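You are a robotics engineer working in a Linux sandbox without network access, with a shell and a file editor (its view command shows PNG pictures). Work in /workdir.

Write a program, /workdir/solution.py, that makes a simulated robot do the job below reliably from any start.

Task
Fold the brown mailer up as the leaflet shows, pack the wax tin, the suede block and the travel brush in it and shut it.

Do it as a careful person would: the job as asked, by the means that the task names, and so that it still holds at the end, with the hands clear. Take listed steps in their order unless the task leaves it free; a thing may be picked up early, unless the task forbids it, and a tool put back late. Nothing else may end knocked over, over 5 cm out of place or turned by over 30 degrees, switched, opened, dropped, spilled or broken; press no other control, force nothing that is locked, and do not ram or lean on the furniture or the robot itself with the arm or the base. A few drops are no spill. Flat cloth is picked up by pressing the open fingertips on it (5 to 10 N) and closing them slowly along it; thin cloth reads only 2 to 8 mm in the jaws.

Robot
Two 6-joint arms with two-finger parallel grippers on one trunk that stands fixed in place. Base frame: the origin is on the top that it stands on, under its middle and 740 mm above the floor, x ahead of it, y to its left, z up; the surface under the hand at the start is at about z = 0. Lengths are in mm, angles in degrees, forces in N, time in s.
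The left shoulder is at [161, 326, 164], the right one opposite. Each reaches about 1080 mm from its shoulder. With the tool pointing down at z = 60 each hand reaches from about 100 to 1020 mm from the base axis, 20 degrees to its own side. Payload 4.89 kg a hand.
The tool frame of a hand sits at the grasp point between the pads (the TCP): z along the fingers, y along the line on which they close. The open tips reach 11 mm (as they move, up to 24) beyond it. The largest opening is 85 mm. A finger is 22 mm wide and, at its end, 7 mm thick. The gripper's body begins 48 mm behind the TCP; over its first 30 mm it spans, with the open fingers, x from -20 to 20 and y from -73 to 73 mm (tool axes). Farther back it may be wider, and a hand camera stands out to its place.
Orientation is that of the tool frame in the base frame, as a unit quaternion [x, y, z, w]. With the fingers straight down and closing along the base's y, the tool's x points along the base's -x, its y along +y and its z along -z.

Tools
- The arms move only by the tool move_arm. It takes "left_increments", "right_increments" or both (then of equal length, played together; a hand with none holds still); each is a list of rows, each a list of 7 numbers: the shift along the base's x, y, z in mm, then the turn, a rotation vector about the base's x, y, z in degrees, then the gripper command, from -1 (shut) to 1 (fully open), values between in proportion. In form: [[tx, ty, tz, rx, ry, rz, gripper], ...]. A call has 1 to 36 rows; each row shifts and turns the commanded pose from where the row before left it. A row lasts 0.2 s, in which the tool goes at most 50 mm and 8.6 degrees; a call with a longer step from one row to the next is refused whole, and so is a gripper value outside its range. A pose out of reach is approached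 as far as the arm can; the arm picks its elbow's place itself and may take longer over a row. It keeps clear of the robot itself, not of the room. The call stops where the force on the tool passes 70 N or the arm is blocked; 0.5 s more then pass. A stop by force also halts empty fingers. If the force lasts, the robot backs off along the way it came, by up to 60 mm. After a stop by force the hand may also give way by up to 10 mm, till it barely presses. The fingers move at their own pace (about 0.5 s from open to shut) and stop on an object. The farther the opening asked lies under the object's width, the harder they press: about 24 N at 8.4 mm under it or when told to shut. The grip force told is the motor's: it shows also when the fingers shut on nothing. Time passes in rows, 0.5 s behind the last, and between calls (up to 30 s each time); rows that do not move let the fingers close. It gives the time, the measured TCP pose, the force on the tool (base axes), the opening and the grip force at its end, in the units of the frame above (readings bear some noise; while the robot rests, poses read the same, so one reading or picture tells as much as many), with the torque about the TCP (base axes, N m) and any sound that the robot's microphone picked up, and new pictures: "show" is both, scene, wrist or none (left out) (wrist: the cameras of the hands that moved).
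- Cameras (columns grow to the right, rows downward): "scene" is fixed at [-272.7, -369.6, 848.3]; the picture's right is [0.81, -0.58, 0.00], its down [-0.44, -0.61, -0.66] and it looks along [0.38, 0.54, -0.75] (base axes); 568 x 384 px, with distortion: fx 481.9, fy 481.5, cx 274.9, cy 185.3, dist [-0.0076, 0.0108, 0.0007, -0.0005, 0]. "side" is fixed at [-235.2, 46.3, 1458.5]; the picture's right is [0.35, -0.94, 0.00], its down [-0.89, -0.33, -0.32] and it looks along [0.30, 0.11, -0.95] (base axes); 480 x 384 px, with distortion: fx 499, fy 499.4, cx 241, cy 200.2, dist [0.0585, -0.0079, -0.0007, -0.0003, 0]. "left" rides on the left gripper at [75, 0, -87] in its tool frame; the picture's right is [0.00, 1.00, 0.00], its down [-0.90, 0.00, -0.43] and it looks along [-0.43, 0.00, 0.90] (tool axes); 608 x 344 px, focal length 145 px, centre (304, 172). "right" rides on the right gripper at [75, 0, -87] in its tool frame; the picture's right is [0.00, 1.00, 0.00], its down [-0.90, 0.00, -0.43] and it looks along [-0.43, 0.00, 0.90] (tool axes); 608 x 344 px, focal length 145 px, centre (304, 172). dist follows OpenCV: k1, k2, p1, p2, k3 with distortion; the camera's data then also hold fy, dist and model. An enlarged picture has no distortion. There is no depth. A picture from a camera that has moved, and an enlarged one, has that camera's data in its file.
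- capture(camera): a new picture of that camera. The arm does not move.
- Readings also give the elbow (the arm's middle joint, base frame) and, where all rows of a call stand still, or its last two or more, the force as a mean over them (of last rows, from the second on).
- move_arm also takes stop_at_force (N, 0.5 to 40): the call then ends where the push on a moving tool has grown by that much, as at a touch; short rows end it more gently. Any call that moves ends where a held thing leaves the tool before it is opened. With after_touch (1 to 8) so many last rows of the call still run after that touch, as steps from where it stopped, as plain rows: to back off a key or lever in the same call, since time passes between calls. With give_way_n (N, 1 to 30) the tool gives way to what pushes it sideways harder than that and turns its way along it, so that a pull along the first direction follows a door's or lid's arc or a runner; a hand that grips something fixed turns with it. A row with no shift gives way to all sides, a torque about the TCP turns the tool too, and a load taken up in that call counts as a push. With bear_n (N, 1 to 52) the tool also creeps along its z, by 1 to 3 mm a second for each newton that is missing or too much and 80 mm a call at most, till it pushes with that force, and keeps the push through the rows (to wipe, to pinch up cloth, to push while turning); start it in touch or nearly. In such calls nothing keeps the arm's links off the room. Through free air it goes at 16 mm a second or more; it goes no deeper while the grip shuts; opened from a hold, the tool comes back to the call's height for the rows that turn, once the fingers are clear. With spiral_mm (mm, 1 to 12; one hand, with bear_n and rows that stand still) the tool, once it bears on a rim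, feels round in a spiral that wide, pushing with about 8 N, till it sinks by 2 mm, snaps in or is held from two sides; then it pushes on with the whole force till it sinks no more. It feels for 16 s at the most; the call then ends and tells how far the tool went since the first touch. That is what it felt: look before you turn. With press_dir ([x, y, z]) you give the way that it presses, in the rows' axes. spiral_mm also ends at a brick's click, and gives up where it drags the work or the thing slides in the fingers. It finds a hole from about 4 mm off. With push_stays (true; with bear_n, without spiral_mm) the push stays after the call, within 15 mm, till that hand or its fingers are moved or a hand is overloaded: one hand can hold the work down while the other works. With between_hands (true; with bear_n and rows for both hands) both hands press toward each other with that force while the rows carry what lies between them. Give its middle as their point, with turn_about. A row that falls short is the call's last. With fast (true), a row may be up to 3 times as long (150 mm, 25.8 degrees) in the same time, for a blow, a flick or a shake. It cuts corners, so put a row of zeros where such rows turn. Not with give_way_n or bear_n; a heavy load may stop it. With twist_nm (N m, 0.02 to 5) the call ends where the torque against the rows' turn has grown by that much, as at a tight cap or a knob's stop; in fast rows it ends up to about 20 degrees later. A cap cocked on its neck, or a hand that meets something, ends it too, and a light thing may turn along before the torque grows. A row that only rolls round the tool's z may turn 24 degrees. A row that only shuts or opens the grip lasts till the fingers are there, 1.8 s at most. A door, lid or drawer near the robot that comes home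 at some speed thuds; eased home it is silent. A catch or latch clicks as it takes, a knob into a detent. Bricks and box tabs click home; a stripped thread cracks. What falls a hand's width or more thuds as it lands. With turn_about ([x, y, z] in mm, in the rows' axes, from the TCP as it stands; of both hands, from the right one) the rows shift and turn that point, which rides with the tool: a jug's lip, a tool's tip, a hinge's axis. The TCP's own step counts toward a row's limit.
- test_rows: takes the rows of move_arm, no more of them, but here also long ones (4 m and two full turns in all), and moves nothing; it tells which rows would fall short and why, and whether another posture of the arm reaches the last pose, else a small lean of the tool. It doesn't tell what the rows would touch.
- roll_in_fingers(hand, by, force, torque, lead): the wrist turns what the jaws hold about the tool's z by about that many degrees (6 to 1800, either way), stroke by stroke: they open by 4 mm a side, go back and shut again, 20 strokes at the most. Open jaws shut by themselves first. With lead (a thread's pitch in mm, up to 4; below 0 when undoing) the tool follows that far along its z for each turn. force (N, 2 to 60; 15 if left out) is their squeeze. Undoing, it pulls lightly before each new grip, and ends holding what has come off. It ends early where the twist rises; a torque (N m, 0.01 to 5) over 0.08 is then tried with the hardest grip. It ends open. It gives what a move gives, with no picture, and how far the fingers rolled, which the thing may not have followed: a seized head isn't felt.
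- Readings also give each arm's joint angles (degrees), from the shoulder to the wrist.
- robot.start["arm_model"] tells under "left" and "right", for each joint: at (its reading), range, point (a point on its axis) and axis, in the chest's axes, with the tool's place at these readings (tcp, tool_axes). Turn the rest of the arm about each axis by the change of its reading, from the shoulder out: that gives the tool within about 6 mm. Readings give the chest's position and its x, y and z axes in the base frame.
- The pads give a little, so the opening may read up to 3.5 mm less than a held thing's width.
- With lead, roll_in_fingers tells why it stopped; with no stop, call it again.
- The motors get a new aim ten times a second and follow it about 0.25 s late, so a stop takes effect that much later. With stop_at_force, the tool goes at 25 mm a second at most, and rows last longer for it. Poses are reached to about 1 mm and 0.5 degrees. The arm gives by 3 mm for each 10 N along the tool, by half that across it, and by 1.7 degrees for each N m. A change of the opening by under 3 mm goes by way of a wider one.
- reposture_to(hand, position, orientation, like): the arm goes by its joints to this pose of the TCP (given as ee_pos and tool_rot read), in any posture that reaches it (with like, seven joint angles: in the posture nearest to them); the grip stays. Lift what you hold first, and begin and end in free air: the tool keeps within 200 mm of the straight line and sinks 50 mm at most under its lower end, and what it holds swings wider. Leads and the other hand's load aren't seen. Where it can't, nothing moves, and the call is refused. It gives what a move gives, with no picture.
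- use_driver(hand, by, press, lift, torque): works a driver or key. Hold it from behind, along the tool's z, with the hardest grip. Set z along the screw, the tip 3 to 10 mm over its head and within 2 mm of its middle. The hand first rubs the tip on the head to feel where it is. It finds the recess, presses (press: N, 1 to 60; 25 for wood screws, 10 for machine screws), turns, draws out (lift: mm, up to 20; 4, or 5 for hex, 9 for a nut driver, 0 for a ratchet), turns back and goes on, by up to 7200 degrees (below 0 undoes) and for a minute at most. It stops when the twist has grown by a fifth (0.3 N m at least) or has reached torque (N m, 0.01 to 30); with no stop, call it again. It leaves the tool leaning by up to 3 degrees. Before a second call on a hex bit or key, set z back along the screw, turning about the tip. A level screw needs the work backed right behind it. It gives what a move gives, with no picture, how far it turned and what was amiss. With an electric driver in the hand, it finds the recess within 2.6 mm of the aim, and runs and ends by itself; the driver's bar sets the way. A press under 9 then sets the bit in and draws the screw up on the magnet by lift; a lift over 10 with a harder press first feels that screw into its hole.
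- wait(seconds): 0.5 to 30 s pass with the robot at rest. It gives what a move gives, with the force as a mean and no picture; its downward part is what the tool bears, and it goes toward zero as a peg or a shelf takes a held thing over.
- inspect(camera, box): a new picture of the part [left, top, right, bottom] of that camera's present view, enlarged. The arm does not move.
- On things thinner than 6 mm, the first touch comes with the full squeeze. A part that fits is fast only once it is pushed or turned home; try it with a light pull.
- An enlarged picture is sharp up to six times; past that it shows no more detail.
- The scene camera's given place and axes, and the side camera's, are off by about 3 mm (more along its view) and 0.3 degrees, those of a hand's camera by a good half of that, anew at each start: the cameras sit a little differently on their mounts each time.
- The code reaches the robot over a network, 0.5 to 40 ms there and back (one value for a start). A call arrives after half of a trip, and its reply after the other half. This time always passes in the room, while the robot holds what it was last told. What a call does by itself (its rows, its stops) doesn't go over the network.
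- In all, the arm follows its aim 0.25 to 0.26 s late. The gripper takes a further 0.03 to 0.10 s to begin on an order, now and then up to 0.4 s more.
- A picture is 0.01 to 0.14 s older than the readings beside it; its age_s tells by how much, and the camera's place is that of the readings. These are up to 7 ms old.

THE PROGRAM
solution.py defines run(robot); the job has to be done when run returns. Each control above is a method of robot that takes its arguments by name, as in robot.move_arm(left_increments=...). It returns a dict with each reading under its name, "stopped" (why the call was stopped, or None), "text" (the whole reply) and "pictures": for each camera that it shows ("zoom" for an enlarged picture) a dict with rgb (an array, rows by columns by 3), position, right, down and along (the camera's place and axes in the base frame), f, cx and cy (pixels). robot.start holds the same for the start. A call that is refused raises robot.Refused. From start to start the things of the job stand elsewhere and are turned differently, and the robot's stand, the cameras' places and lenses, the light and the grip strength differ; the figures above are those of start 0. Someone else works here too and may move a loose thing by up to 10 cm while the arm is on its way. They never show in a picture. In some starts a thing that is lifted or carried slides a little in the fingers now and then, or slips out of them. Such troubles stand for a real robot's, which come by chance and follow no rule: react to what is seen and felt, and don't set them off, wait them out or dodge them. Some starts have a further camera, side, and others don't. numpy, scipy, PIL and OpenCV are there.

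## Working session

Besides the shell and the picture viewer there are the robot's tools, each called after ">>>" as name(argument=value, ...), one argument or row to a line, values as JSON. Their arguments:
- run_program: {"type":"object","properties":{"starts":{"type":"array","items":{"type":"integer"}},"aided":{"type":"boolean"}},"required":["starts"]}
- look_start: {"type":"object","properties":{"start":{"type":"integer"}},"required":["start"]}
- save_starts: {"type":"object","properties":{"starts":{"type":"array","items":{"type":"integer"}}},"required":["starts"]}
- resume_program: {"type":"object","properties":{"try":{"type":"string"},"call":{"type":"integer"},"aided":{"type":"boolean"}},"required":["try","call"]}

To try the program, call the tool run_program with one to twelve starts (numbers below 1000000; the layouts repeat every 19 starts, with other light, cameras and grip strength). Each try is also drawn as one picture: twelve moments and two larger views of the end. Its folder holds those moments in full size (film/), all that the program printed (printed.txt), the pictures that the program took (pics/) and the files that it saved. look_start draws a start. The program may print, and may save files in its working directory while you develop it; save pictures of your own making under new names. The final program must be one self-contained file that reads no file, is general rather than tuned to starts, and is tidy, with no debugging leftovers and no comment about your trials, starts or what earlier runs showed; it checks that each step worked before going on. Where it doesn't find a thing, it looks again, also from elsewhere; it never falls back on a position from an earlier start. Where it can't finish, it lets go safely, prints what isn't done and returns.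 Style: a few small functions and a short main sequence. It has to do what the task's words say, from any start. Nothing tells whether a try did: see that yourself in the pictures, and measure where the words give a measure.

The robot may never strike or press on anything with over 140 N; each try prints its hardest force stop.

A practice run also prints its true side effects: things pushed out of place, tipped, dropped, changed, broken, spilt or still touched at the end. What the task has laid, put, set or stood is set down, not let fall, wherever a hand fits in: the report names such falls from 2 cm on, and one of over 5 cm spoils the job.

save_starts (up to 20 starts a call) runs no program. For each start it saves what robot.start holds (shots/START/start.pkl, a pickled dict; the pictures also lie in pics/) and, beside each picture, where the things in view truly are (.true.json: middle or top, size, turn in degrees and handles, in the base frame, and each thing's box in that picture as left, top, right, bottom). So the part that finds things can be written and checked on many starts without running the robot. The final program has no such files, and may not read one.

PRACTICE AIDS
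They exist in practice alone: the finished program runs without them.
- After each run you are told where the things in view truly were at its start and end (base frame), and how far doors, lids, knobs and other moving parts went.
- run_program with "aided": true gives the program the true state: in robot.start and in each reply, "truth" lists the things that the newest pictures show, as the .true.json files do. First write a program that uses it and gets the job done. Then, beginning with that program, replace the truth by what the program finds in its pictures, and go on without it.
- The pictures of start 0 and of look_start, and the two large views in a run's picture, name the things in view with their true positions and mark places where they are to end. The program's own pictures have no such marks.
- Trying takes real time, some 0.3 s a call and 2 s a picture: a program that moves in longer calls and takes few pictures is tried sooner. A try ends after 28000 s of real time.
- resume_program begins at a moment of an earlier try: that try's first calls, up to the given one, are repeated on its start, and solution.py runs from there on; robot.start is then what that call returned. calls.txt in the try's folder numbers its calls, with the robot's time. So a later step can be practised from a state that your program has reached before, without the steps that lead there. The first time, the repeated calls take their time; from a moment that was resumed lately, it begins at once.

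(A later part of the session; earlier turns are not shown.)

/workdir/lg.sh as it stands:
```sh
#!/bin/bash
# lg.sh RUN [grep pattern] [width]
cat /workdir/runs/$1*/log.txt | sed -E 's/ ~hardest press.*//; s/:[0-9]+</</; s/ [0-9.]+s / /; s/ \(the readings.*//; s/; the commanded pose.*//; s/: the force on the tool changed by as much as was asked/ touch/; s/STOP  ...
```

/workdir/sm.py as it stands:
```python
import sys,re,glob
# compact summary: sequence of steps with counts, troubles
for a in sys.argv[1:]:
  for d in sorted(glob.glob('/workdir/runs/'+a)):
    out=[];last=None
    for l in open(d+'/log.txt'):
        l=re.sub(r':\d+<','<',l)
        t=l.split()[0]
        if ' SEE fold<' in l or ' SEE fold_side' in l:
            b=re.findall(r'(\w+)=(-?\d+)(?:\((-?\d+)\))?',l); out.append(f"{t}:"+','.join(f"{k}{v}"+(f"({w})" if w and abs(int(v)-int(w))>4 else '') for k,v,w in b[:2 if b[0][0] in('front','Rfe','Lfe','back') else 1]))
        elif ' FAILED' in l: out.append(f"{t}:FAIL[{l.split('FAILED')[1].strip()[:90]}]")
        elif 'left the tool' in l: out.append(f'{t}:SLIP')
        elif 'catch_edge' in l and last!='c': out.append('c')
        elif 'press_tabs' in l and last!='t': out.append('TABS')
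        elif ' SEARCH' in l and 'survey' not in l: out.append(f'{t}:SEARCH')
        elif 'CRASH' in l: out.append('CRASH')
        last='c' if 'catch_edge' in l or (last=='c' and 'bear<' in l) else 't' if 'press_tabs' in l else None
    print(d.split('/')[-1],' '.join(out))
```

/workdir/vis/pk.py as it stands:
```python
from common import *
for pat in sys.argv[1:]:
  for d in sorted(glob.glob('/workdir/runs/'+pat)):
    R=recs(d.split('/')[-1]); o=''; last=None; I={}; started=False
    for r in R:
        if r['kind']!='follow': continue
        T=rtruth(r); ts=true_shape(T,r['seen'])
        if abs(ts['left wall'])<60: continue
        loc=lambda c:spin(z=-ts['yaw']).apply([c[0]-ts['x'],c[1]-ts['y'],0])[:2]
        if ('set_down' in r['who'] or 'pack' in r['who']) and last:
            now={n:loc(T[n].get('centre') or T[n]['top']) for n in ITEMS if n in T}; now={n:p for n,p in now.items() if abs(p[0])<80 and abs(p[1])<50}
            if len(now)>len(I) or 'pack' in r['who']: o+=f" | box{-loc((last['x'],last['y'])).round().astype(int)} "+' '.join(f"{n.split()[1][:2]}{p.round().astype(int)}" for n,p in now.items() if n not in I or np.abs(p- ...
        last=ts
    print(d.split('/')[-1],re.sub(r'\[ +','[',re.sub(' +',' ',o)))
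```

>>> run_program(
  starts=[111,104,113,115,118,120,127,124],
  aided=true,
)

```text
start 111: the program ran to its end; ended at 532 s after 274 calls; force stops 1, the hardest at 70 N; side effects: none; picture: runs/037_start111/film.png
truly, at the start (base frame, mm): brown mailer middle [39.0, -176.0, 1.0], turned 107.0 degrees; wax tin middle [5.0, 141.0, 9.0], turned 75.0 degrees; brown mailer inside top [35.0, -177.0, 2.0], turned 107.0 degrees; suede block middle [179.0, -364.0, 8.0], turned -18.0 degrees; travel brush middle [118.0, 247.0, 11.0], turned -10.0 degrees
truly, at the end (base frame, mm): brown mailer middle [639.0, 163.0, -661.0], turned -159.0 degrees; wax tin middle [197.0, 323.0, 9.0], turned -151.0 degrees; brown mailer inside top [638.0, 166.0, -660.0], turned -159.0 degrees; suede block middle [202.0, -681.0, 8.0], turned -135.0 degrees; travel brush middle [199.0, 445.0, 11.0], turned -45.0 degrees
truly, parts that move: brown mailer front wall turns from 90 (shut) to 0 (open) degrees: 0 at the start, 0 to 147.7 on the way, 69.7 at the end; brown mailer left front ear turns from 90 (shut) to 0 (open) degrees: -0 at the start, -23.5 to 0.4 on the way, -7 at the end; brown mailer right front ear turns from 90 (shut) to 0 (open) degrees: -0 at the start, -23.5 to 96 on the way, 95.6 at the end; brown mailer left outer wall turns from 90 (shut) to 0 (open) degrees: -0 at the start, -0 to 0.7 on the way, 0 at the end; brown mailer left wall top turns from 90 (shut) to 0 (open) degrees: -0 at the start, -0.1 to -0 on the way, -0.1 at the end; brown mailer left inner wall turns from 90 (shut) to 0 (open) degrees: -0 at the start, -0.1 to -0 on the way, -0.1 at the end; brown mailer right outer wall turns from 90 (shut) to 0 (open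) degrees: -0 at the start, -0.8 to 0.3 on the way, -0.8 at the end; brown mailer right back ear turns from 90 (shut) to 0 (open) degrees: 0 at the start, -27.7 to 148.6 on the way, 89.2 at the end
Not finished: the back crease stands at 66 instead of 82 degrees, the front crease stands at 77 instead of 89 degrees

start 104: the program ran to its end; ended at 458 s after 263 calls; force stops 0; side effects: none; picture: runs/037_start104/film.png
truly, at the start (base frame, mm): brown mailer middle [154.0, -21.0, 1.0], turned -60.0 degrees; wax tin middle [171.0, -174.0, 11.0], turned 70.0 degrees; brown mailer inside top [157.0, -19.0, 2.0], turned -60.0 degrees; suede block middle [160.0, 335.0, 8.0], turned -14.0 degrees; travel brush middle [172.0, -293.0, 11.0], turned 63.0 degrees; brown mailer tuck flap middle [355.0, 97.0, 1.0], turned to -0.0 degrees (shut 90.0, open 0.0); brown mailer right inner wall middle [247.0, -179.0, 1.0], turned to 0.0 degrees (shut 90.0, open 0.0); brown mailer right lid wing middle [341.0, -27.0, 1.0], turned to 0.0 degrees (shut 90.0, open 0.0); brown mailer lid middle [290.0, 59.0, 1.0], turned to -0.0 degrees (shut 90.0, open 0.0); brown mailer right wall top middle [230.0, -150.0, 1.0], turned to 0.0 degrees (shut 90.0, open 0.0); brown mailer right back ear middle [274.0, -72.0, 1.0], turned to 0.0 degrees (shut 90.0, open 0.0); mailer leaflet middle [487.0, 422.0, 133.0], turned -104.0 degrees
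truly, at the end (base frame, mm): brown mailer middle [259.0, -57.0, 1.0], turned -89.0 degrees; wax tin middle [341.0, -280.0, 9.0], turned -110.0 degrees; brown mailer inside top [263.0, -57.0, 2.0], turned -89.0 degrees; suede block middle [160.0, 335.0, 8.0], turned -14.0 degrees; travel brush middle [439.0, -240.0, 11.0], turned -89.0 degrees; brown mailer tuck flap middle [360.0, -55.0, 167.0], turned to 44.6 degrees (shut 90.0, open 0.0); brown mailer right lid wing middle [337.0, -156.0, 101.0], turned to 0.3 degrees (shut 90.0, open 0.0); brown mailer lid middle [335.0, -56.0, 101.0], turned to -37.5 degrees (shut 90.0, open 0.0); brown mailer left lid wing middle [333.0, 45.0, 101.0], turned to 0.1 degrees (shut 90.0, open 0.0); brown mailer right wall top middle [261.0, -141.0, 63.0], turned to 85.5 degrees (shut 90.0, open 0.0); brown mailer right inner wall middle [261.0, -138.0, 33.0], turned to 93.8 degrees (shut 90.0, open 0.0); brown mailer right outer wall middle [261.0, -143.0, 32.0], turned to 89.6 degrees (shut 90.0, open 0.0); brown mailer left inner wall middle [256.0, 103.0, 33.0], turned to 71.6 degrees (shut 90.0, open 0.0); brown mailer right front ear middle [234.0, -142.0, 30.0], turned to 89.4 degrees (shut 90.0, open 0.0); brown mailer back wall middle [307.0, -56.0, 32.0], turned to 90.7 degrees (shut 90.0, open 0.0); brown mailer left back ear middle [284.0, 27.0, 30.0], turned to 89.1 degrees (shut 90.0, open 0.0)
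truly, parts that move: brown mailer tuck flap turns from 90 (shut) to 0 (open) degrees: -0 at the start, -0 to 61.9 on the way, 44.6 at the end; brown mailer right inner wall turns from 90 (shut) to 0 (open) degrees: 0 at the start, -0.1 to 102.2 on the way, 93.8 at the end; brown mailer right lid wing turns from 90 (shut) to 0 (open) degrees: 0 at the start, 0 to 0.4 on the way, 0.3 at the end; brown mailer lid turns from 90 (shut) to 0 (open) degrees: -0 at the start, -75.8 to 4.7 on the way, -37.5 at the end; brown mailer right wall top turns from 90 (shut) to 0 (open) degrees: 0 at the start, -0.1 to 88.5 on the way, 85.5 at the end; brown mailer right back ear turns from 90 (shut) to 0 (open) degrees: 0 at the start, -27.7 to 152.3 on the way, 89.4 at the end; brown mailer left lid wing turns from 90 (shut) to 0 (open) degrees: 0 at the start, 0 to 0.2 on the way, 0.1 at the end; brown mailer right outer wall turns from 90 (shut) to 0 (open) degrees: -0 at the start, -0 to 89.8 on the way, 89.6 at the end
Not finished: the left wall crease stands at 1 instead of 90 degrees, the left rim crease stands at -8 instead of 85 degrees, the left inner crease stands at 80 instead of 94 degrees

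start 113: the program ran to its end; ended at 673 s after 343 calls; force stops 0; side effects: none; picture: runs/037_start113/film.png
truly, at the start (base frame, mm): brown mailer middle [163.0, 87.0, 1.0], turned -98.0 degrees; wax tin middle [214.0, -307.0, 9.0], turned 135.0 degrees; brown mailer inside top [167.0, 87.0, 2.0], turned -98.0 degrees; suede block middle [220.0, 367.0, 8.0], turned -56.0 degrees; travel brush middle [356.0, -197.0, 11.0], turned -60.0 degrees; mailer leaflet middle [459.0, 447.0, 133.0], turned -94.0 degrees; brown mailer tuck flap middle [394.0, 55.0, 1.0], turned to -0.0 degrees (shut 90.0, open 0.0); brown mailer right lid wing middle [306.0, -34.0, 1.0], turned to 0.0 degrees (shut 90.0, open 0.0); brown mailer left lid wing middle [334.0, 165.0, 1.0], turned to 0.0 degrees (shut 90.0, open 0.0); brown mailer lid middle [320.0, 65.0, 1.0], turned to -0.0 degrees (shut 90.0, open 0.0)
truly, at the end (base frame, mm): brown mailer middle [245.0, -26.0, 1.0], turned -86.0 degrees; wax tin middle [235.0, -54.0, 11.0], turned -43.0 degrees; brown mailer inside top [249.0, -25.0, 2.0], turned -86.0 degrees; suede block middle [276.0, -43.0, 10.0], turned 93.0 degrees; travel brush middle [250.0, 1.0, 13.0], turned -177.0 degrees; brown mailer left wall top middle [240.0, 58.0, 63.0], turned to 85.7 degrees (shut 90.0, open 0.0); brown mailer right wall top middle [250.0, -109.0, 63.0], turned to 84.1 degrees (shut 90.0, open 0.0); brown mailer left back ear middle [268.0, 60.0, 31.0], turned to 89.4 degrees (shut 90.0, open 0.0); brown mailer left lid wing middle [244.0, 51.0, 40.0], turned to 93.1 degrees (shut 90.0, open 0.0); brown mailer right back ear middle [279.0, -107.0, 31.0], turned to 89.4 degrees (shut 90.0, open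 0.0); brown mailer left outer wall middle [240.0, 60.0, 32.0], turned to 89.5 degrees (shut 90.0, open 0.0); brown mailer left inner wall middle [240.0, 55.0, 33.0], turned to 93.6 degrees (shut 90.0, open 0.0); brown mailer right lid wing middle [253.0, -102.0, 40.0], turned to 92.4 degrees (shut 90.0, open 0.0); brown mailer right outer wall middle [250.0, -112.0, 32.0], turned to 89.6 degrees (shut 90.0, open 0.0); brown mailer right inner wall middle [250.0, -106.0, 33.0], turned to 95.2 degrees (shut 90.0, open 0.0); brown mailer left front ear middle [211.0, 56.0, 31.0], turned to 89.4 degrees (shut 90.0, open 0.0)
truly, parts that move: brown mailer tuck flap turns from 90 (shut) to 0 (open) degrees: -0 at the start, -0 to 113.3 on the way, 86.4 at the end; brown mailer right lid wing turns from 90 (shut) to 0 (open) degrees: 0 at the start, 0 to 172 on the way, 92.4 at the end; brown mailer left lid wing turns from 90 (shut) to 0 (open) degrees: 0 at the start, 0 to 172 on the way, 93.1 at the end; brown mailer lid turns from 90 (shut) to 0 (open) degrees: -0 at the start, -73.7 to 93.1 on the way, 92.7 at the end; brown mailer left back ear turns from 90 (shut) to 0 (open) degrees: 0 at the start, -23.1 to 150.6 on the way, 89.4 at the end; brown mailer back wall turns from 90 (shut) to 0 (open) degrees: -0 at the start, -0.1 to 147.7 on the way, 87.8 at the end; brown mailer left outer wall turns from 90 (shut) to 0 (open) degrees: -0 at the start, -0 to 90.4 on the way, 89.5 at the end; brown mailer left wall top turns from 90 (shut) to 0 (open) degrees: -0 at the start, -0 to 88.6 on the way, 85.7 at the end
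The mailer is folded, packed and shut.

start 115: the program ran to its end; ended at 594 s after 294 calls; force stops 0; side effects: none; picture: runs/037_start115/film.png
truly, at the start (base frame, mm): brown mailer middle [132.0, 63.0, 1.0], turned -86.0 degrees; wax tin middle [81.0, -286.0, 9.0], turned -180.0 degrees; brown mailer inside top [136.0, 63.0, 2.0], turned -86.0 degrees; suede block middle [24.0, 269.0, 8.0], turned 140.0 degrees; travel brush middle [289.0, -278.0, 11.0], turned 122.0 degrees; mailer leaflet middle [493.0, 354.0, 133.0], turned -77.0 degrees; brown mailer tuck flap middle [365.0, 80.0, 1.0], turned to -0.0 degrees (shut 90.0, open 0.0); brown mailer left lid wing middle [283.0, 175.0, 1.0], turned to 0.0 degrees (shut 90.0, open 0.0); brown mailer lid middle [290.0, 74.0, 1.0], turned to -0.0 degrees (shut 90.0, open 0.0); brown mailer right lid wing middle [297.0, -26.0, 1.0], turned to 0.0 degrees (shut 90.0, open 0.0)
truly, at the end (base frame, mm): brown mailer middle [240.0, -19.0, 1.0], turned -89.0 degrees; brown mailer inside top [244.0, -19.0, 2.0], turned -89.0 degrees; suede block middle [271.0, -34.0, 10.0], turned 91.0 degrees; travel brush middle [242.0, 12.0, 13.0], turned 1.0 degrees; brown mailer left wall top middle [239.0, 65.0, 63.0], turned to 85.5 degrees (shut 90.0, open 0.0); brown mailer right wall top middle [242.0, -103.0, 63.0], turned to 84.3 degrees (shut 90.0, open 0.0); brown mailer right back ear middle [270.0, -102.0, 31.0], turned to 89.4 degrees (shut 90.0, open 0.0); brown mailer left back ear middle [267.0, 65.0, 31.0], turned to 89.4 degrees (shut 90.0, open 0.0); brown mailer right lid wing middle [244.0, -95.0, 41.0], turned to 92.5 degrees (shut 90.0, open 0.0); brown mailer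 left lid wing middle [242.0, 58.0, 41.0], turned to 92.8 degrees (shut 90.0, open 0.0); brown mailer left outer wall middle [239.0, 67.0, 32.0], turned to 89.6 degrees (shut 90.0, open 0.0); brown mailer right outer wall middle [242.0, -105.0, 32.0], turned to 89.6 degrees (shut 90.0, open 0.0); brown mailer left inner wall middle [239.0, 62.0, 33.0], turned to 93.8 degrees (shut 90.0, open 0.0); brown mailer right inner wall middle [242.0, -100.0, 33.0], turned to 95.0 degrees (shut 90.0, open 0.0); brown mailer left front ear middle [210.0, 64.0, 31.0], turned to 89.4 degrees (shut 90.0, open 0.0); brown mailer right front ear middle [213.0, -103.0, 31.0], turned to 89.4 degrees (shut 90.0, open 0.0)
truly, parts that move: brown mailer tuck flap turns from 90 (shut) to 0 (open) degrees: -0 at the start, -0 to 108.5 on the way, 87.9 at the end; brown mailer left lid wing turns from 90 (shut) to 0 (open) degrees: 0 at the start, 0 to 172 on the way, 92.8 at the end; brown mailer lid turns from 90 (shut) to 0 (open) degrees: -0 at the start, -75.6 to 91.2 on the way, 91.2 at the end; brown mailer right lid wing turns from 90 (shut) to 0 (open) degrees: 0 at the start, 0 to 172 on the way, 92.5 at the end; brown mailer left back ear turns from 90 (shut) to 0 (open) degrees: 0 at the start, -27.5 to 147.9 on the way, 89.4 at the end; brown mailer back wall turns from 90 (shut) to 0 (open) degrees: -0 at the start, -0.1 to 149.1 on the way, 88 at the end; brown mailer right back ear turns from 90 (shut) to 0 (open) degrees: 0 at the start, -27.5 to 145.5 on the way, 89.4 at the end; brown mailer right inner wall turns from 90 (shut) to 0 (open) degrees: -0 at the start, -0 to 126.4 on the way, 95 at the end
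The mailer is folded, packed and shut.

start 118: the program ran to its end; ended at 602 s after 314 calls; force stops 0; side effects: none; picture: runs/037_start118/film.png
truly, at the start (base frame, mm): brown mailer middle [142.0, 94.0, 1.0], turned -98.0 degrees; wax tin middle [285.0, -159.0, 9.0], turned -108.0 degrees; brown mailer inside top [146.0, 93.0, 2.0], turned -98.0 degrees; suede block middle [294.0, 257.0, 8.0], turned -54.0 degrees; travel brush middle [129.0, -193.0, 11.0], turned 142.0 degrees; mailer leaflet middle [487.0, 505.0, 133.0], turned -83.0 degrees; brown mailer left lid wing middle [313.0, 171.0, 1.0], turned to 0.0 degrees (shut 90.0, open 0.0); brown mailer tuck flap middle [373.0, 61.0, 1.0], turned to -0.0 degrees (shut 90.0, open 0.0); brown mailer lid middle [299.0, 72.0, 1.0], turned to -0.0 degrees (shut 90.0, open 0.0); brown mailer left back ear middle [234.0, 186.0, 1.0], turned to 0.0 degrees (shut 90.0, open 0.0); brown mailer right lid wing middle [285.0, -28.0, 1.0], turned to 0.0 degrees (shut 90.0, open 0.0)
truly, at the end (base frame, mm): brown mailer middle [253.0, -11.0, 1.0], turned -90.0 degrees; wax tin middle [243.0, -40.0, 11.0], turned 151.0 degrees; brown mailer inside top [257.0, -11.0, 2.0], turned -90.0 degrees; suede block middle [287.0, -25.0, 10.0], turned -90.0 degrees; travel brush middle [258.0, 19.0, 13.0], turned 1.0 degrees; brown mailer left wall top middle [253.0, 72.0, 63.0], turned to 84.9 degrees (shut 90.0, open 0.0); brown mailer right wall top middle [254.0, -95.0, 63.0], turned to 82.5 degrees (shut 90.0, open 0.0); brown mailer left back ear middle [280.0, 72.0, 30.0], turned to 89.4 degrees (shut 90.0, open 0.0); brown mailer right back ear middle [281.0, -95.0, 30.0], turned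 to 89.4 degrees (shut 90.0, open 0.0); brown mailer left lid wing middle [255.0, 65.0, 38.0], turned to 93.0 degrees (shut 90.0, open 0.0); brown mailer right lid wing middle [256.0, -88.0, 38.0], turned to 92.3 degrees (shut 90.0, open 0.0); brown mailer left outer wall middle [253.0, 75.0, 32.0], turned to 89.6 degrees (shut 90.0, open 0.0); brown mailer right outer wall middle [254.0, -97.0, 32.0], turned to 89.6 degrees (shut 90.0, open 0.0); brown mailer left inner wall middle [253.0, 69.0, 33.0], turned to 94.4 degrees (shut 90.0, open 0.0); brown mailer right inner wall middle [254.0, -92.0, 33.0], turned to 96.7 degrees (shut 90.0, open 0.0); brown mailer left front ear middle [224.0, 72.0, 31.0], turned to 89.4 degrees (shut 90.0, open 0.0)
truly, parts that move: brown mailer left lid wing turns from 90 (shut) to 0 (open) degrees: 0 at the start, 0 to 172 on the way, 93 at the end; brown mailer tuck flap turns from 90 (shut) to 0 (open) degrees: -0 at the start, -0 to 108.6 on the way, 86.4 at the end; brown mailer lid turns from 90 (shut) to 0 (open) degrees: -0 at the start, -74.1 to 93 on the way, 93 at the end; brown mailer left back ear turns from 90 (shut) to 0 (open) degrees: 0 at the start, -26.1 to 151.1 on the way, 89.4 at the end; brown mailer right lid wing turns from 90 (shut) to 0 (open) degrees: 0 at the start, 0 to 172 on the way, 92.3 at the end; brown mailer back wall turns from 90 (shut) to 0 (open) degrees: -0 at the start, -0.1 to 148.6 on the way, 89.5 at the end; brown mailer left outer wall turns from 90 (shut) to 0 (open) degrees: -0 at the start, -0 to 90.4 on the way, 89.6 at the end; brown mailer left wall top turns from 90 (shut) to 0 (open) degrees: -0 at the start, -0 to 88.1 on the way, 84.9 at the end
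The mailer is folded, packed and shut.

start 120: the program ran to its end; ended at 617 s after 305 calls; force stops 0; side effects: none; picture: runs/037_start120/film.png
truly, at the start (base frame, mm): brown mailer middle [163.0, -5.0, 1.0], turned -83.0 degrees; wax tin middle [376.0, -193.0, 9.0], turned -117.0 degrees; brown mailer inside top [167.0, -5.0, 2.0], turned -83.0 degrees; suede block middle [61.0, 273.0, 8.0], turned -143.0 degrees; travel brush middle [38.0, -258.0, 11.0], turned -72.0 degrees; brown mailer tuck flap middle [395.0, 24.0, 1.0], turned to -0.0 degrees (shut 90.0, open 0.0); brown mailer left lid wing middle [308.0, 114.0, 1.0], turned to 0.0 degrees (shut 90.0, open 0.0)
truly, at the end (base frame, mm): brown mailer middle [249.0, -8.0, 1.0], turned -90.0 degrees; wax tin middle [238.0, -28.0, 11.0], turned 154.0 degrees; brown mailer inside top [253.0, -8.0, 2.0], turned -90.0 degrees; suede block middle [279.0, -23.0, 10.0], turned 90.0 degrees; travel brush middle [251.0, 25.0, 13.0], turned 179.0 degrees; brown mailer right wall top middle [249.0, -92.0, 63.0], turned to 85.7 degrees (shut 90.0, open 0.0); brown mailer left wall top middle [248.0, 76.0, 63.0], turned to 87.4 degrees (shut 90.0, open 0.0); brown mailer right back ear middle [277.0, -91.0, 31.0], turned to 89.4 degrees (shut 90.0, open 0.0); brown mailer left back ear middle [276.0, 76.0, 31.0], turned to 89.4 degrees (shut 90.0, open 0.0); brown mailer right lid wing middle [252.0, -84.0, 38.0], turned to 92.5 degrees (shut 90.0, open 0.0); brown mailer left lid wing middle [251.0, 68.0, 38.0], turned to 92.8 degrees (shut 90.0, open 0.0); brown mailer right outer wall middle [249.0, -94.0, 32.0], turned to 89.6 degrees (shut 90.0, open 0.0); brown mailer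 left outer wall middle [248.0, 78.0, 32.0], turned to 89.6 degrees (shut 90.0, open 0.0); brown mailer right inner wall middle [249.0, -89.0, 33.0], turned to 93.6 degrees (shut 90.0, open 0.0); brown mailer left inner wall middle [248.0, 73.0, 33.0], turned to 91.9 degrees (shut 90.0, open 0.0); brown mailer left front ear middle [220.0, 75.0, 31.0], turned to 89.4 degrees (shut 90.0, open 0.0)
truly, parts that move: brown mailer tuck flap turns from 90 (shut) to 0 (open) degrees: -0 at the start, -0 to 111.3 on the way, 85.5 at the end; brown mailer left lid wing turns from 90 (shut) to 0 (open) degrees: 0 at the start, 0 to 172 on the way, 92.8 at the end; brown mailer right back ear turns from 90 (shut) to 0 (open) degrees: 0 at the start, -27.7 to 145.4 on the way, 89.4 at the end; brown mailer left back ear turns from 90 (shut) to 0 (open) degrees: 0 at the start, -27.7 to 146.6 on the way, 89.4 at the end; brown mailer right lid wing turns from 90 (shut) to 0 (open) degrees: 0 at the start, 0 to 172 on the way, 92.5 at the end; brown mailer right wall top turns from 90 (shut) to 0 (open) degrees: -0 at the start, -0 to 89 on the way, 85.7 at the end; brown mailer right inner wall turns from 90 (shut) to 0 (open) degrees: -0 at the start, -0.5 to 125.7 on the way, 93.6 at the end; brown mailer right outer wall turns from 90 (shut) to 0 (open) degrees: -0 at the start, -0 to 90.4 on the way, 89.6 at the end
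The mailer is folded, packed and shut.

start 127: the program ran to its end; ended at 638 s after 319 calls; force stops 0; side effects: none; picture: runs/037_start127/film.png
truly, at the start (base frame, mm): brown mailer middle [153.0, -58.0, 1.0], turned -120.0 degrees; wax tin middle [310.0, -226.0, 11.0], turned 14.0 degrees; brown mailer inside top [156.0, -60.0, 2.0], turned -120.0 degrees; suede block middle [115.0, 152.0, 8.0], turned -87.0 degrees; travel brush middle [112.0, -213.0, 13.0], turned 33.0 degrees; brown mailer left lid wing middle [340.0, -51.0, 1.0], turned to 0.0 degrees (shut 90.0, open 0.0); brown mailer left back ear middle [273.0, -7.0, 1.0], turned to 0.0 degrees (shut 90.0, open 0.0); brown mailer tuck flap middle [354.0, -176.0, 1.0], turned to -0.0 degrees (shut 90.0, open 0.0); brown mailer lid middle [289.0, -138.0, 1.0], turned to -0.0 degrees (shut 90.0, open 0.0); brown mailer left inner wall middle [245.0, 100.0, 1.0], turned to -0.0 degrees (shut 90.0, open 0.0); brown mailer left wall top middle [229.0, 72.0, 1.0], turned to -0.0 degrees (shut 90.0, open 0.0); brown mailer back wall middle [222.0, -98.0, 1.0], turned to -0.0 degrees (shut 90.0, open 0.0); brown mailer left outer wall middle [212.0, 43.0, 1.0], turned to -0.0 degrees (shut 90.0, open 0.0); brown mailer right lid wing middle [239.0, -225.0, 1.0], turned to 0.0 degrees (shut 90.0, open 0.0); brown mailer left front ear middle [139.0, 71.0, 1.0], turned to -0.0 degrees (shut 90.0, open 0.0); mailer leaflet middle [416.0, 379.0, 133.0], turned -85.0 degrees
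truly, at the end (base frame, mm): brown mailer middle [253.0, -20.0, 1.0], turned -89.0 degrees; brown mailer inside top [257.0, -20.0, 2.0], turned -89.0 degrees; suede block middle [285.0, -36.0, 10.0], turned 90.0 degrees; travel brush middle [257.0, 10.0, 13.0], turned -178.0 degrees; brown mailer left wall top middle [252.0, 64.0, 63.0], turned to 85.1 degrees (shut 90.0, open 0.0); brown mailer right wall top middle [254.0, -104.0, 63.0], turned to 84.1 degrees (shut 90.0, open 0.0); brown mailer left back ear middle [279.0, 64.0, 31.0], turned to 89.4 degrees (shut 90.0, open 0.0); brown mailer right back ear middle [282.0, -103.0, 31.0], turned to 89.4 degrees (shut 90.0, open 0.0); brown mailer left lid wing middle [255.0, 56.0, 38.0], turned to 92.9 degrees (shut 90.0, open 0.0); brown mailer right lid wing middle [257.0, -96.0, 38.0], turned to 92.7 degrees (shut 90.0, open 0.0); brown mailer left outer wall middle [251.0, 66.0, 32.0], turned to 89.6 degrees (shut 90.0, open 0.0); brown mailer left inner wall middle [252.0, 61.0, 33.0], turned to 94.2 degrees (shut 90.0, open 0.0); brown mailer right outer wall middle [254.0, -106.0, 32.0], turned to 89.6 degrees (shut 90.0, open 0.0); brown mailer right inner wall middle [254.0, -101.0, 33.0], turned to 95.2 degrees (shut 90.0, open 0.0); brown mailer left front ear middle [223.0, 63.0, 31.0], turned to 89.4 degrees (shut 90.0, open 0.0); brown mailer right front ear middle [226.0, -104.0, 31.0], turned to 89.4 degrees (shut 90.0, open 0.0)
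truly, parts that move: brown mailer left lid wing turns from 90 (shut) to 0 (open) degrees: 0 at the start, 0 to 172 on the way, 92.9 at the end; brown mailer left back ear turns from 90 (shut) to 0 (open) degrees: 0 at the start, -27.7 to 147 on the way, 89.4 at the end; brown mailer tuck flap turns from 90 (shut) to 0 (open) degrees: -0 at the start, -0.1 to 110.3 on the way, 85.8 at the end; brown mailer lid turns from 90 (shut) to 0 (open) degrees: -0 at the start, -78.6 to 93.7 on the way, 93.6 at the end; brown mailer left inner wall turns from 90 (shut) to 0 (open) degrees: -0 at the start, -0 to 125.5 on the way, 94.2 at the end; brown mailer left wall top turns from 90 (shut) to 0 (open) degrees: -0 at the start, -0 to 88.2 on the way, 85.1 at the end; brown mailer back wall turns from 90 (shut) to 0 (open) degrees: -0 at the start, -0.1 to 150.1 on the way, 88.9 at the end; brown mailer left outer wall turns from 90 (shut) to 0 (open) degrees: -0 at the start, -0 to 90.4 on the way, 89.6 at the end
The mailer is folded, packed and shut.

start 124: the program ran to its end; ended at 610 s after 311 calls; force stops 0; side effects: none; picture: runs/037_start124/film.png
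truly, at the start (base frame, mm): brown mailer middle [200.0, 42.0, 1.0], turned -90.0 degrees; wax tin middle [120.0, -162.0, 9.0], turned -101.0 degrees; brown mailer inside top [204.0, 42.0, 2.0], turned -90.0 degrees; suede block middle [181.0, 374.0, 8.0], turned 127.0 degrees; travel brush middle [28.0, -180.0, 11.0], turned -127.0 degrees; mailer leaflet middle [475.0, 472.0, 133.0], turned -90.0 degrees; brown mailer right lid wing middle [358.0, -58.0, 1.0], turned to 0.0 degrees (shut 90.0, open 0.0); brown mailer tuck flap middle [433.0, 42.0, 1.0], turned to -0.0 degrees (shut 90.0, open 0.0); brown mailer lid middle [358.0, 42.0, 1.0], turned to -0.0 degrees (shut 90.0, open 0.0); brown mailer right back ear middle [277.0, -62.0, 1.0], turned to 0.0 degrees (shut 90.0, open 0.0); brown mailer back wall middle [279.0, 42.0, 1.0], turned to -0.0 degrees (shut 90.0, open 0.0); brown mailer left lid wing middle [358.0, 143.0, 1.0], turned to 0.0 degrees (shut 90.0, open 0.0); brown mailer right inner wall middle [200.0, -141.0, 1.0], turned to -0.0 degrees (shut 90.0, open 0.0); brown mailer right wall top middle [200.0, -108.0, 1.0], turned to -0.0 degrees (shut 90.0, open 0.0); brown mailer right outer wall middle [200.0, -75.0, 1.0], turned to -0.0 degrees (shut 90.0, open 0.0)
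truly, at the end (base frame, mm): brown mailer middle [246.0, -14.0, 1.0], turned -90.0 degrees; wax tin middle [236.0, -38.0, 11.0], turned 79.0 degrees; brown mailer inside top [250.0, -14.0, 2.0], turned -90.0 degrees; suede block middle [280.0, -28.0, 10.0], turned -89.0 degrees; travel brush middle [248.0, 19.0, 13.0], turned -180.0 degrees; brown mailer right wall top middle [246.0, -97.0, 63.0], turned to 82.4 degrees (shut 90.0, open 0.0); brown mailer left wall top middle [246.0, 70.0, 63.0], turned to 85.4 degrees (shut 90.0, open 0.0); brown mailer right back ear middle [274.0, -97.0, 31.0], turned to 89.4 degrees (shut 90.0, open 0.0); brown mailer left back ear middle [274.0, 70.0, 31.0], turned to 89.4 degrees (shut 90.0, open 0.0); brown mailer right lid wing middle [248.0, -90.0, 39.0], turned to 92.8 degrees (shut 90.0, open 0.0); brown mailer left lid wing middle [248.0, 63.0, 39.0], turned to 92.7 degrees (shut 90.0, open 0.0); brown mailer right outer wall middle [246.0, -100.0, 32.0], turned to 89.6 degrees (shut 90.0, open 0.0); brown mailer right inner wall middle [246.0, -95.0, 33.0], turned to 96.9 degrees (shut 90.0, open 0.0); brown mailer left outer wall middle [246.0, 72.0, 32.0], turned to 89.6 degrees (shut 90.0, open 0.0); brown mailer left inner wall middle [246.0, 67.0, 33.0], turned to 93.9 degrees (shut 90.0, open 0.0); brown mailer right front ear middle [218.0, -97.0, 31.0], turned to 89.4 degrees (shut 90.0, open 0.0)
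truly, parts that move: brown mailer right lid wing turns from 90 (shut) to 0 (open) degrees: 0 at the start, 0 to 172 on the way, 92.8 at the end; brown mailer tuck flap turns from 90 (shut) to 0 (open) degrees: -0 at the start, -0 to 110 on the way, 87.2 at the end; brown mailer lid turns from 90 (shut) to 0 (open) degrees: -0 at the start, -71.2 to 92.3 on the way, 92.2 at the end; brown mailer right back ear turns from 90 (shut) to 0 (open) degrees: 0 at the start, -22.3 to 145 on the way, 89.4 at the end; brown mailer back wall turns from 90 (shut) to 0 (open) degrees: -0 at the start, -0.1 to 147.3 on the way, 89 at the end; brown mailer left lid wing turns from 90 (shut) to 0 (open) degrees: 0 at the start, 0 to 172 on the way, 92.7 at the end; brown mailer right inner wall turns from 90 (shut) to 0 (open) degrees: -0 at the start, -0.3 to 124.9 on the way, 96.9 at the end; brown mailer right wall top turns from 90 (shut) to 0 (open) degrees: -0 at the start, -0 to 87.7 on the way, 82.4 at the end
The mailer is folded, packed and shut.
```

```bash
cd /workdir; python3 sm.py '037*' | cut -c1-620; cd vis; python3 pk.py '037*'; cd ..; ./lg.sh 037_start111 'SEE|STOP|~|FAILED|slide' 200 | awk '$1>100 && $1<345' | cut -c1-190
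```

```text
037_start104 c 157:back82,lid-41 c 190:front86,Lfe-10 228:Rfe90,Rbe90 267:Lfe90(66),Lbe90 287:front89,back84 c c 334:Lfe90(66),Rw89 c 379:Lw-0 379:Lw1 389:Lw1 412:back82(91),Lw14 412:back82(91),Lw7 422:back82(91),Lw1 446:back82(91),Lw13 446:back82(91),Lw7 456:back82(91),Lw1
037_start111 47:FAIL[pick<transfer out of reach] 115:FAIL[slide_blank<turn_blank out of reach] c 203:FAIL[stand_by<grab_flap out of reach] 204:FAIL[let_go<fetch_blank out of reach] 205:FAIL[let_go<fetch_blank out of reach] 206:FAIL[stand_by<grab_flap out of reach] 207:FAIL[let_go<fetch_blank out of reach] 209:FAIL[let_go<fetch_blank out of reach] 211:FAIL[stand_by<grab_flap out of reach] c 311:back81,lid-41 335:front86,Lfe-9 374:FAIL[press<hold_floor stopped in row 5 (right hand): the force on the tool passed its limit at ] 385:Rfe90,Rbe90 425:Lfe90,Lbe90 445:front77,back66 456:front77,back66 482:front77,back66 4
037_start113 21:SLIP 33:SEARCH c 143:back81,lid-37 c 176:front86,Lfe-10 214:Rfe90,Rbe90 248:Lfe90,Lbe90 268:front87,back81 c 311:Rw98 TABS 321:Rw91 c 360:Lw98 414:SLIP 426:SEARCH 555:back85,lid-8 578:back84,lid-6 597:back87,lid39 618:tuck68 648:lid85 653:lid85(93) 673:lid90
037_start115 c 143:back80,lid-34 c 177:front89,Lfe-13 215:front86(76),Rfe90 250:Lfe90,Lbe90 270:front87,back82 c 310:Rw88 c 350:Lw98 482:back84,lid-7 505:back83,lid-5 524:back87,lid39 544:tuck63 574:lid86 594:lid90
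037_start118 c 164:back81,lid-36 c 198:front89,Lfe-13 235:Rfe90,Rbe90 268:Lfe90,Lbe90 288:front88,back82 c 329:Rw89 c 369:Lw82 385:SLIP 392:SEARCH 487:back84,lid-6 510:back84,lid-5 528:back88,lid39 548:tuck61 578:lid92 582:lid90 602:lid90
037_start120 c 118:back81,lid-34 c 151:front80(86),Lfe-7 190:Rfe90(95),Rbe90 224:Lfe90,Lbe90 244:front87,back82 c 278:SLIP 284:Rw89 c 323:Lw90 378:SEARCH 504:back86,lid-11 529:back86,lid-7 547:back86,lid40 567:tuck57 597:lid83 617:lid90
037_start124 c 122:back81,lid-37 c 155:front89,Lfe-12 192:front86(76),Rfe90 227:Lfe90,Lbe90 247:front88,back81 c 290:Rw89 TABS 301:Rw89 c 342:Lw98 497:back83,lid-5 520:back83,lid-2 539:back88,lid38 560:tuck63 590:lid84 610:lid90
037_start127 124:SEARCH c 208:back82,lid-37 c 241:front88,Lfe-13 279:Rfe90,Rbe90 313:Lfe90,Lbe90 333:front89,back84 c 373:Rw91 c 414:Lw90 522:back87,lid-14 545:back86,lid-12 563:back88,lid37 584:tuck67 613:lid91 618:lid90 638:lid90
037_start104 
037_start111 
037_start113  | box[7 -1] ti[19 -11] | box[3 -1] ti[23 -11] bl[17 29] | box[-6 0] ti[27 -12] br[-26 6] | box[0 0] 
037_start115  | box[5 -1] ti[17 -18] | box[0 0] bl[15 31] | box[-3 -1] ti[27 -19] br[-29 3] | box[0 0] 
037_start118  | box[2 -1] ti[20 -10] | box[1 0] bl[15 34] | box[-3 0] ti[27 -11] br[-29 5] | box[0 0] 
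037_start120  | box[0 -1] ti[17 -12] | box[2 -1] bl[14 31] | box[-8 -1] ti[21 -11] br[-32 3] | box[0 0] 
037_start124  | box[1 -1] ti[17 -11] | box[2 0] bl[14 33] | box[-3 -1] ti[25 -10] br[-31 1] | box[0 0] 
037_start127  | box[2 -1] ti[17 -9] | box[4 0] bl[18 32] | box[0 0] ti[25 -10] br[-29 4] | box[0 0] 
104   c47 stand_by<slide_blank L[316 -415 281] e[-2.9 -2.1 0.7]
112   c48 slide_blank<turn_blank R[-7 -84 89]
114   c49 slide_blank<turn_blank R[1 -30 10] e[0.6 -0. 2.9]
115   c50 slide_blank<turn_blank R[0 -30 10] e[-34.5 104.1 -81.2] ~right hand out of reach, approached as far as the arm can: row 1 (row 1: the arm would meet the robot's body; short by 3.0 
115 FAILED slide_blank<turn_blank out of reach
118 SEE fetch_blank<fold_back_wall p54 [38 -177 107] 169/192 err[-0.2  2.   0.3] front=-5(0)
120   c56 slide_blank<turn_blank R[-1 -28 9]
124   c57 slide_blank<turn_blank R[36 -135 94]
124 SEE slide_blank<turn_blank p58 [102 -144 108] 197/228 err[-1.2  1.6  0.5]
156 SEE grab_flap<turn_blank p65 [102 -142 107] 187/225 err[ 0.4  1.  -0.1]
160 SEE lift_flap<grab_flap p70 [102 -143 107] 184/195 err[ 0.7  0.8 -0. ] front=3(0)
168 SEE lift_flap<grab_flap p77 [102 -144 107] 170/182 err[0.3 0.5 0.1] front=27(25)
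198 SEE drag<turn_blank p97 [130 97 211] 304/328 err[4.1 0.5 0.6]
201 SEE turn_blank<fetch_blank p100 [139 86 209] 234/292 err[ 2.5 -1.2  0.2] front=51(48)
203   c102 stand_by<grab_flap R[-30 -65 92] e[30.6 -376.5 -187.8] ~right hand out of reach, approached as far as the arm can: row 1 (row 1: the arm would meet the other arm; short by 35.0 mm
203 FAILED stand_by<grab_flap out of reach
204   c103 let_go<fetch_blank R[-29 -65 92] e[0.2 0.2 -45.3] ~right hand out of reach, approached as far as the arm can: row 1 (row 1: the arm would meet the other arm; short by 15.0 mm and 
204 FAILED let_go<fetch_blank out of reach
205   c105 let_go<fetch_blank R[-29 -65 92] e[0. 0. -38.] ~right hand out of reach, approached as far as the arm can: row 1 (row 1: the arm would meet the other arm; short by 37.0 mm and 0.0
205 FAILED let_go<fetch_blank out of reach
205 SEE fetch_blank<fold_back_wall p106 [139 85 209] 233/292 err[ 2.7 -0.9  0.3] tuck=-1
206   c108 stand_by<grab_flap R[-30 -65 94] e[29.6 -376.7 -185.7] ~right hand out of reach, approached as far as the arm can: row 1 (row 1: the arm would meet the other arm; short by 36.0 mm
206 FAILED stand_by<grab_flap out of reach
207   c109 let_go<fetch_blank R[-30 -66 95] e[0.4 0. -44.1] ~right hand out of reach, approached as far as the arm can: row 1 (row 1: the arm would meet the other arm; short by 14.0 mm and 0
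207 FAILED let_go<fetch_blank out of reach
209   c111 let_go<fetch_blank R[-30 -66 95] e[0. 0. -34.8] ~right hand out of reach, approached as far as the arm can: row 1 (row 1: the arm would meet the other arm; short by 33.0 mm and 0.
209 FAILED let_go<fetch_blank out of reach
209 SEE fetch_blank<fold_back_wall p112 [140 85 209] 239/296 err[ 2.6 -0.8  0.3] tuck=-0
211   c114 stand_by<grab_flap R[-30 -66 95] e[30. -376.7 -184.8] ~right hand out of reach, approached as far as the arm can: row 1 (row 1: the arm would meet the other arm; short by 38.0 mm 
211 FAILED stand_by<grab_flap out of reach
213 SEE fetch_blank<fold_back_wall p118 [139 85 209] 251/314 err[ 2.6 -1.   0.5] tuck=-1
237 SEE grab_flap<fetch_blank p124 [143 85 209] 102/133 err[-0.3  0.7 -0.1]
241 SEE lift_flap<grab_flap p130 [142 85 209] 75/100 err[ 0.1  0.2 -0. ] tuck=-1(0)
250 SEE lift_flap<grab_flap p137 [142 85 208] 82/101 err[1.  0.1 0.3] tuck=24(25)
277 SEE drag<fetch_blank p156 [230 -14 -90] 317/385 err[-0.4 -2.8  0.1]
281 SEE fold_back_wall<fold p159 [230 -13 -90] 277/309 err[-0.5 -3.1 -0.2]
311 SEE fold<fold_tray p171 [230 -13 -90] 197/248 err[-1.1 -3.8 -0.2] back=81(81) lid=-41(-42) tuck=66 Lbe=-20(-13) Rbe=-22(-13)
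320 SEE lift_flap<fold_front_wall p179 [234 -14 -90] 229/265 err[-0.1  1.   0.2] front=46(48)
335 SEE fold<fold_tray p185 [232 -13 -90] 343/403 err[-0.4 -1.4 -0.2] front=86(87) Lfe=-9(-9) Rfe=-5(-9)
```

```bash
cd /workdir; ./lg.sh 037_start104 '.' 200 | awk '($1>296 && $1<392)' | grep -v 'bear<\|let_go'| cut -c1-150
```

```text
298   c148 catch_edge<lift_flap lF[-4 -3 32] R[228 24 5] e[-1.3 -2.7 -0.7]
299   c149 catch_edge<lift_flap lF[-4 -2 31] R[228 27 2]
300   c150 catch_edge<lift_flap lF[-4 -2 31] R[224 26 3] e[3.7 4.1 3.1] rF[15 7 1]
304   c151 catch_edge<lift_flap lF[-6 -3 32] R[189 23 55] e[-1.9 1.3 2.7]
304   c152 lift_flap<lift_side lF[-4 -3 31] R[229 23 48]
304 SEE lift_flap<lift_side p153 [253 -52 -90] 52/55 err[-0.2 -2.5  0.7] Lfe=90(66) Ri=4(2)
306   c155 catch_edge<lift_flap lF[-4 -3 31] R[228 28 6]
307   c156 catch_edge<lift_flap lF[-5 -3 32] R[230 26 1]
309   c157 catch_edge<lift_flap lF[-5 -3 31] R[224 24 3] e[4.5 1.7 2.8] rF[16 4 2]
312   c158 catch_edge<lift_flap lF[-5 -3 32] R[190 20 54]
313   c159 lift_flap<lift_side lF[-6 -3 32] R[228 22 50]
313 SEE lift_flap<lift_side p160 [253 -53 -90] 51/52 err[ 1.2 -2.5  1. ] Lfe=90(66) Rr=0(16) Ri=23(6)
316   c162 roll_side<fold_side lF[-5 -2 32] R[232 27 85]
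318   c163 hold_floor<roll_side L[119 -11 86] e[-3. -4.6 1.2] R[232 28 85]
319   c164 hold_floor<roll_side L[-64 -4 83] e[-3.8 -4.2 -1.6]
320   c165 press<hold_floor L[-45 -4 6] e[-3. -4.5 -1.8]
322   c166 press<hold_floor L[-42 1 4] e[0.5 1.2 8. ] lF[-3 -5 21]
323   c167 roll_side<fold_side lF[-2 -6 22] R[228 29 7]
329   c168 roll_side<fold_side lF[-1 -3 20] R[82 28 25] rF[-3 -5 6] o6.4
330   c169 roll_side<fold_side lF[-2 -1 20] R[82 29 15] e[-0.8 -0.1 3.8] rF[2 0 11] o6.4
331   c170 push_till_click<roll_side lF[-2 -3 20] R[82 28 14] e[-1. -0.5 7.9] rF[-2 0 25] o6.4 ~heard: click
334   c171 roll_side<fold_side lF[-1 -3 22] R[131 1 129] o20.4
334 SEE fold<fold_tray p172 [258 -52 -90] 237/241 err[ 0.2 -0.2  0.3] Lfe=90(66) Rw=89 Rr=85(87) Ri=94(92)
337   c174 lift_side<fold_side L[-40 -7 87] R[132 -4 129] o20.4
341   c175 lift_side<fold_side L[-228 23 87] R[-121 -8 85]
342   c176 press<lift_side R[-120 -10 7] e[2. -1.8 -2.1]
343   c177 press<lift_side R[-123 -7 4] e[-1. 0.9 9.8] rF[2 -6 21]
345   c179 lift_flap<lift_side L[-227 23 50] e[2.7 1.1 2.7] rF[5 -8 31]
345 SEE lift_flap<lift_side p180 [257 -54 -89] 58/59 err[-0.1 -0.7 -0.3] Lfe=90(68) Li=3(0)
346   c182 catch_edge<lift_flap L[-228 32 7] rF[4 -8 31]
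347   c183 catch_edge<lift_flap L[-230 32 1] rF[3 -8 30]
349   c184 catch_edge<lift_flap L[-224 25 0] e[-3.5 2.8 -0.6] lF[-11 4 -1] rF[4 -7 31]
352   c185 catch_edge<lift_flap L[-192 22 52] lF[-2 0 4] rF[3 -8 31]
353   c186 lift_flap<lift_side L[-232 22 48] e[-2.9 -0.3 1. ] rF[4 -8 32]
353 SEE lift_flap<lift_side p187 [257 -54 -89] 51/51 err[-0.1 -0.6 -0.2] Lfe=90(68) Li=23(22)
357   c189 roll_side<fold_side L[-230 27 83] rF[4 -7 31]
358   c190 hold_floor<roll_side L[-230 27 83] e[1.8 -0.8 -2.5] R[-124 -3 87]
360   c191 hold_floor<roll_side R[61 3 87] e[0.6 3.1 1.9]
361   c192 press<hold_floor R[39 3 11] e[-3. 2.7 3. ]
362   c193 press<hold_floor R[43 0 4] e[1.4 0.5 8. ] rF[3 -4 30]
364   c195 roll_side<fold_side L[-225 28 6] rF[0 -3 27]
370   c196 roll_side<fold_side L[-81 29 22] e[2.2 0.2 -2.3] o4.4 rF[1 -3 27]
371   c197 roll_side<fold_side L[-81 31 13] e[2.1 1.8 2.3] lF[-4 6 15] o4.6 rF[0 -3 26]
372   c198 push_till_click<roll_side L[-81 33 11] e[2.7 4.3 5.1] lF[-6 13 25] o5.3 rF[0 -3 26]
373   c199 push_till_click<roll_side L[-81 34 10] e[2.4 4.8 7.3] lF[-6 14 29] o5.3 rF[0 -3 26]
374   c200 push_till_click<roll_side L[-81 35 9] e[2.5 5.8 8.5] lF[-5 17 33] o5.3 rF[0 -3 26]
374   c201 push_till_click<roll_side L[-81 34 9] e[2.6 5.2 10.6] lF[-6 17 41] o5.3 rF[1 -2 26]
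375   c202 push_till_click<roll_side L[-81 34 8] e[2.3 4.9 12.6] lF[-4 17 47] o5.3 rF[0 -4 26]
376   c203 push_till_click<roll_side L[-81 34 8] e[2.5 4.6 15. ] lF[-6 18 54] o5.3 rF[-1 -4 26]
379   c204 roll_side<fold_side L[-129 -1 131] o20.0 rF[2 -5 26]
379 SEE fold_side<fold p205 [256 -54 -88] 257/257 err[-1.5 -0.4 -0.3] Lw=-0 Lr=28 Li=44(68)
379 SEE fold<fold_tray p207 [256 -54 -88] 256/260 err[-1.4 -0.6 -0.3] Lw=1 Lr=-3 Li=74(68)
389   c212 overview<fold L[-212 71 212] e[-0.6 0.7 -3.1] R[110 60 211] e[1.2 0.4 -4.4]
389 SEE fold<fold_tray p213 [256 -57 -88] 475/508 err[ 1.7 -0.3 -0.2] Lw=1 Lr=-11 Li=79(68)
391   c215 roll_side<fold_side L[-229 28 83] e[2.8 0.3 -1.9]
```

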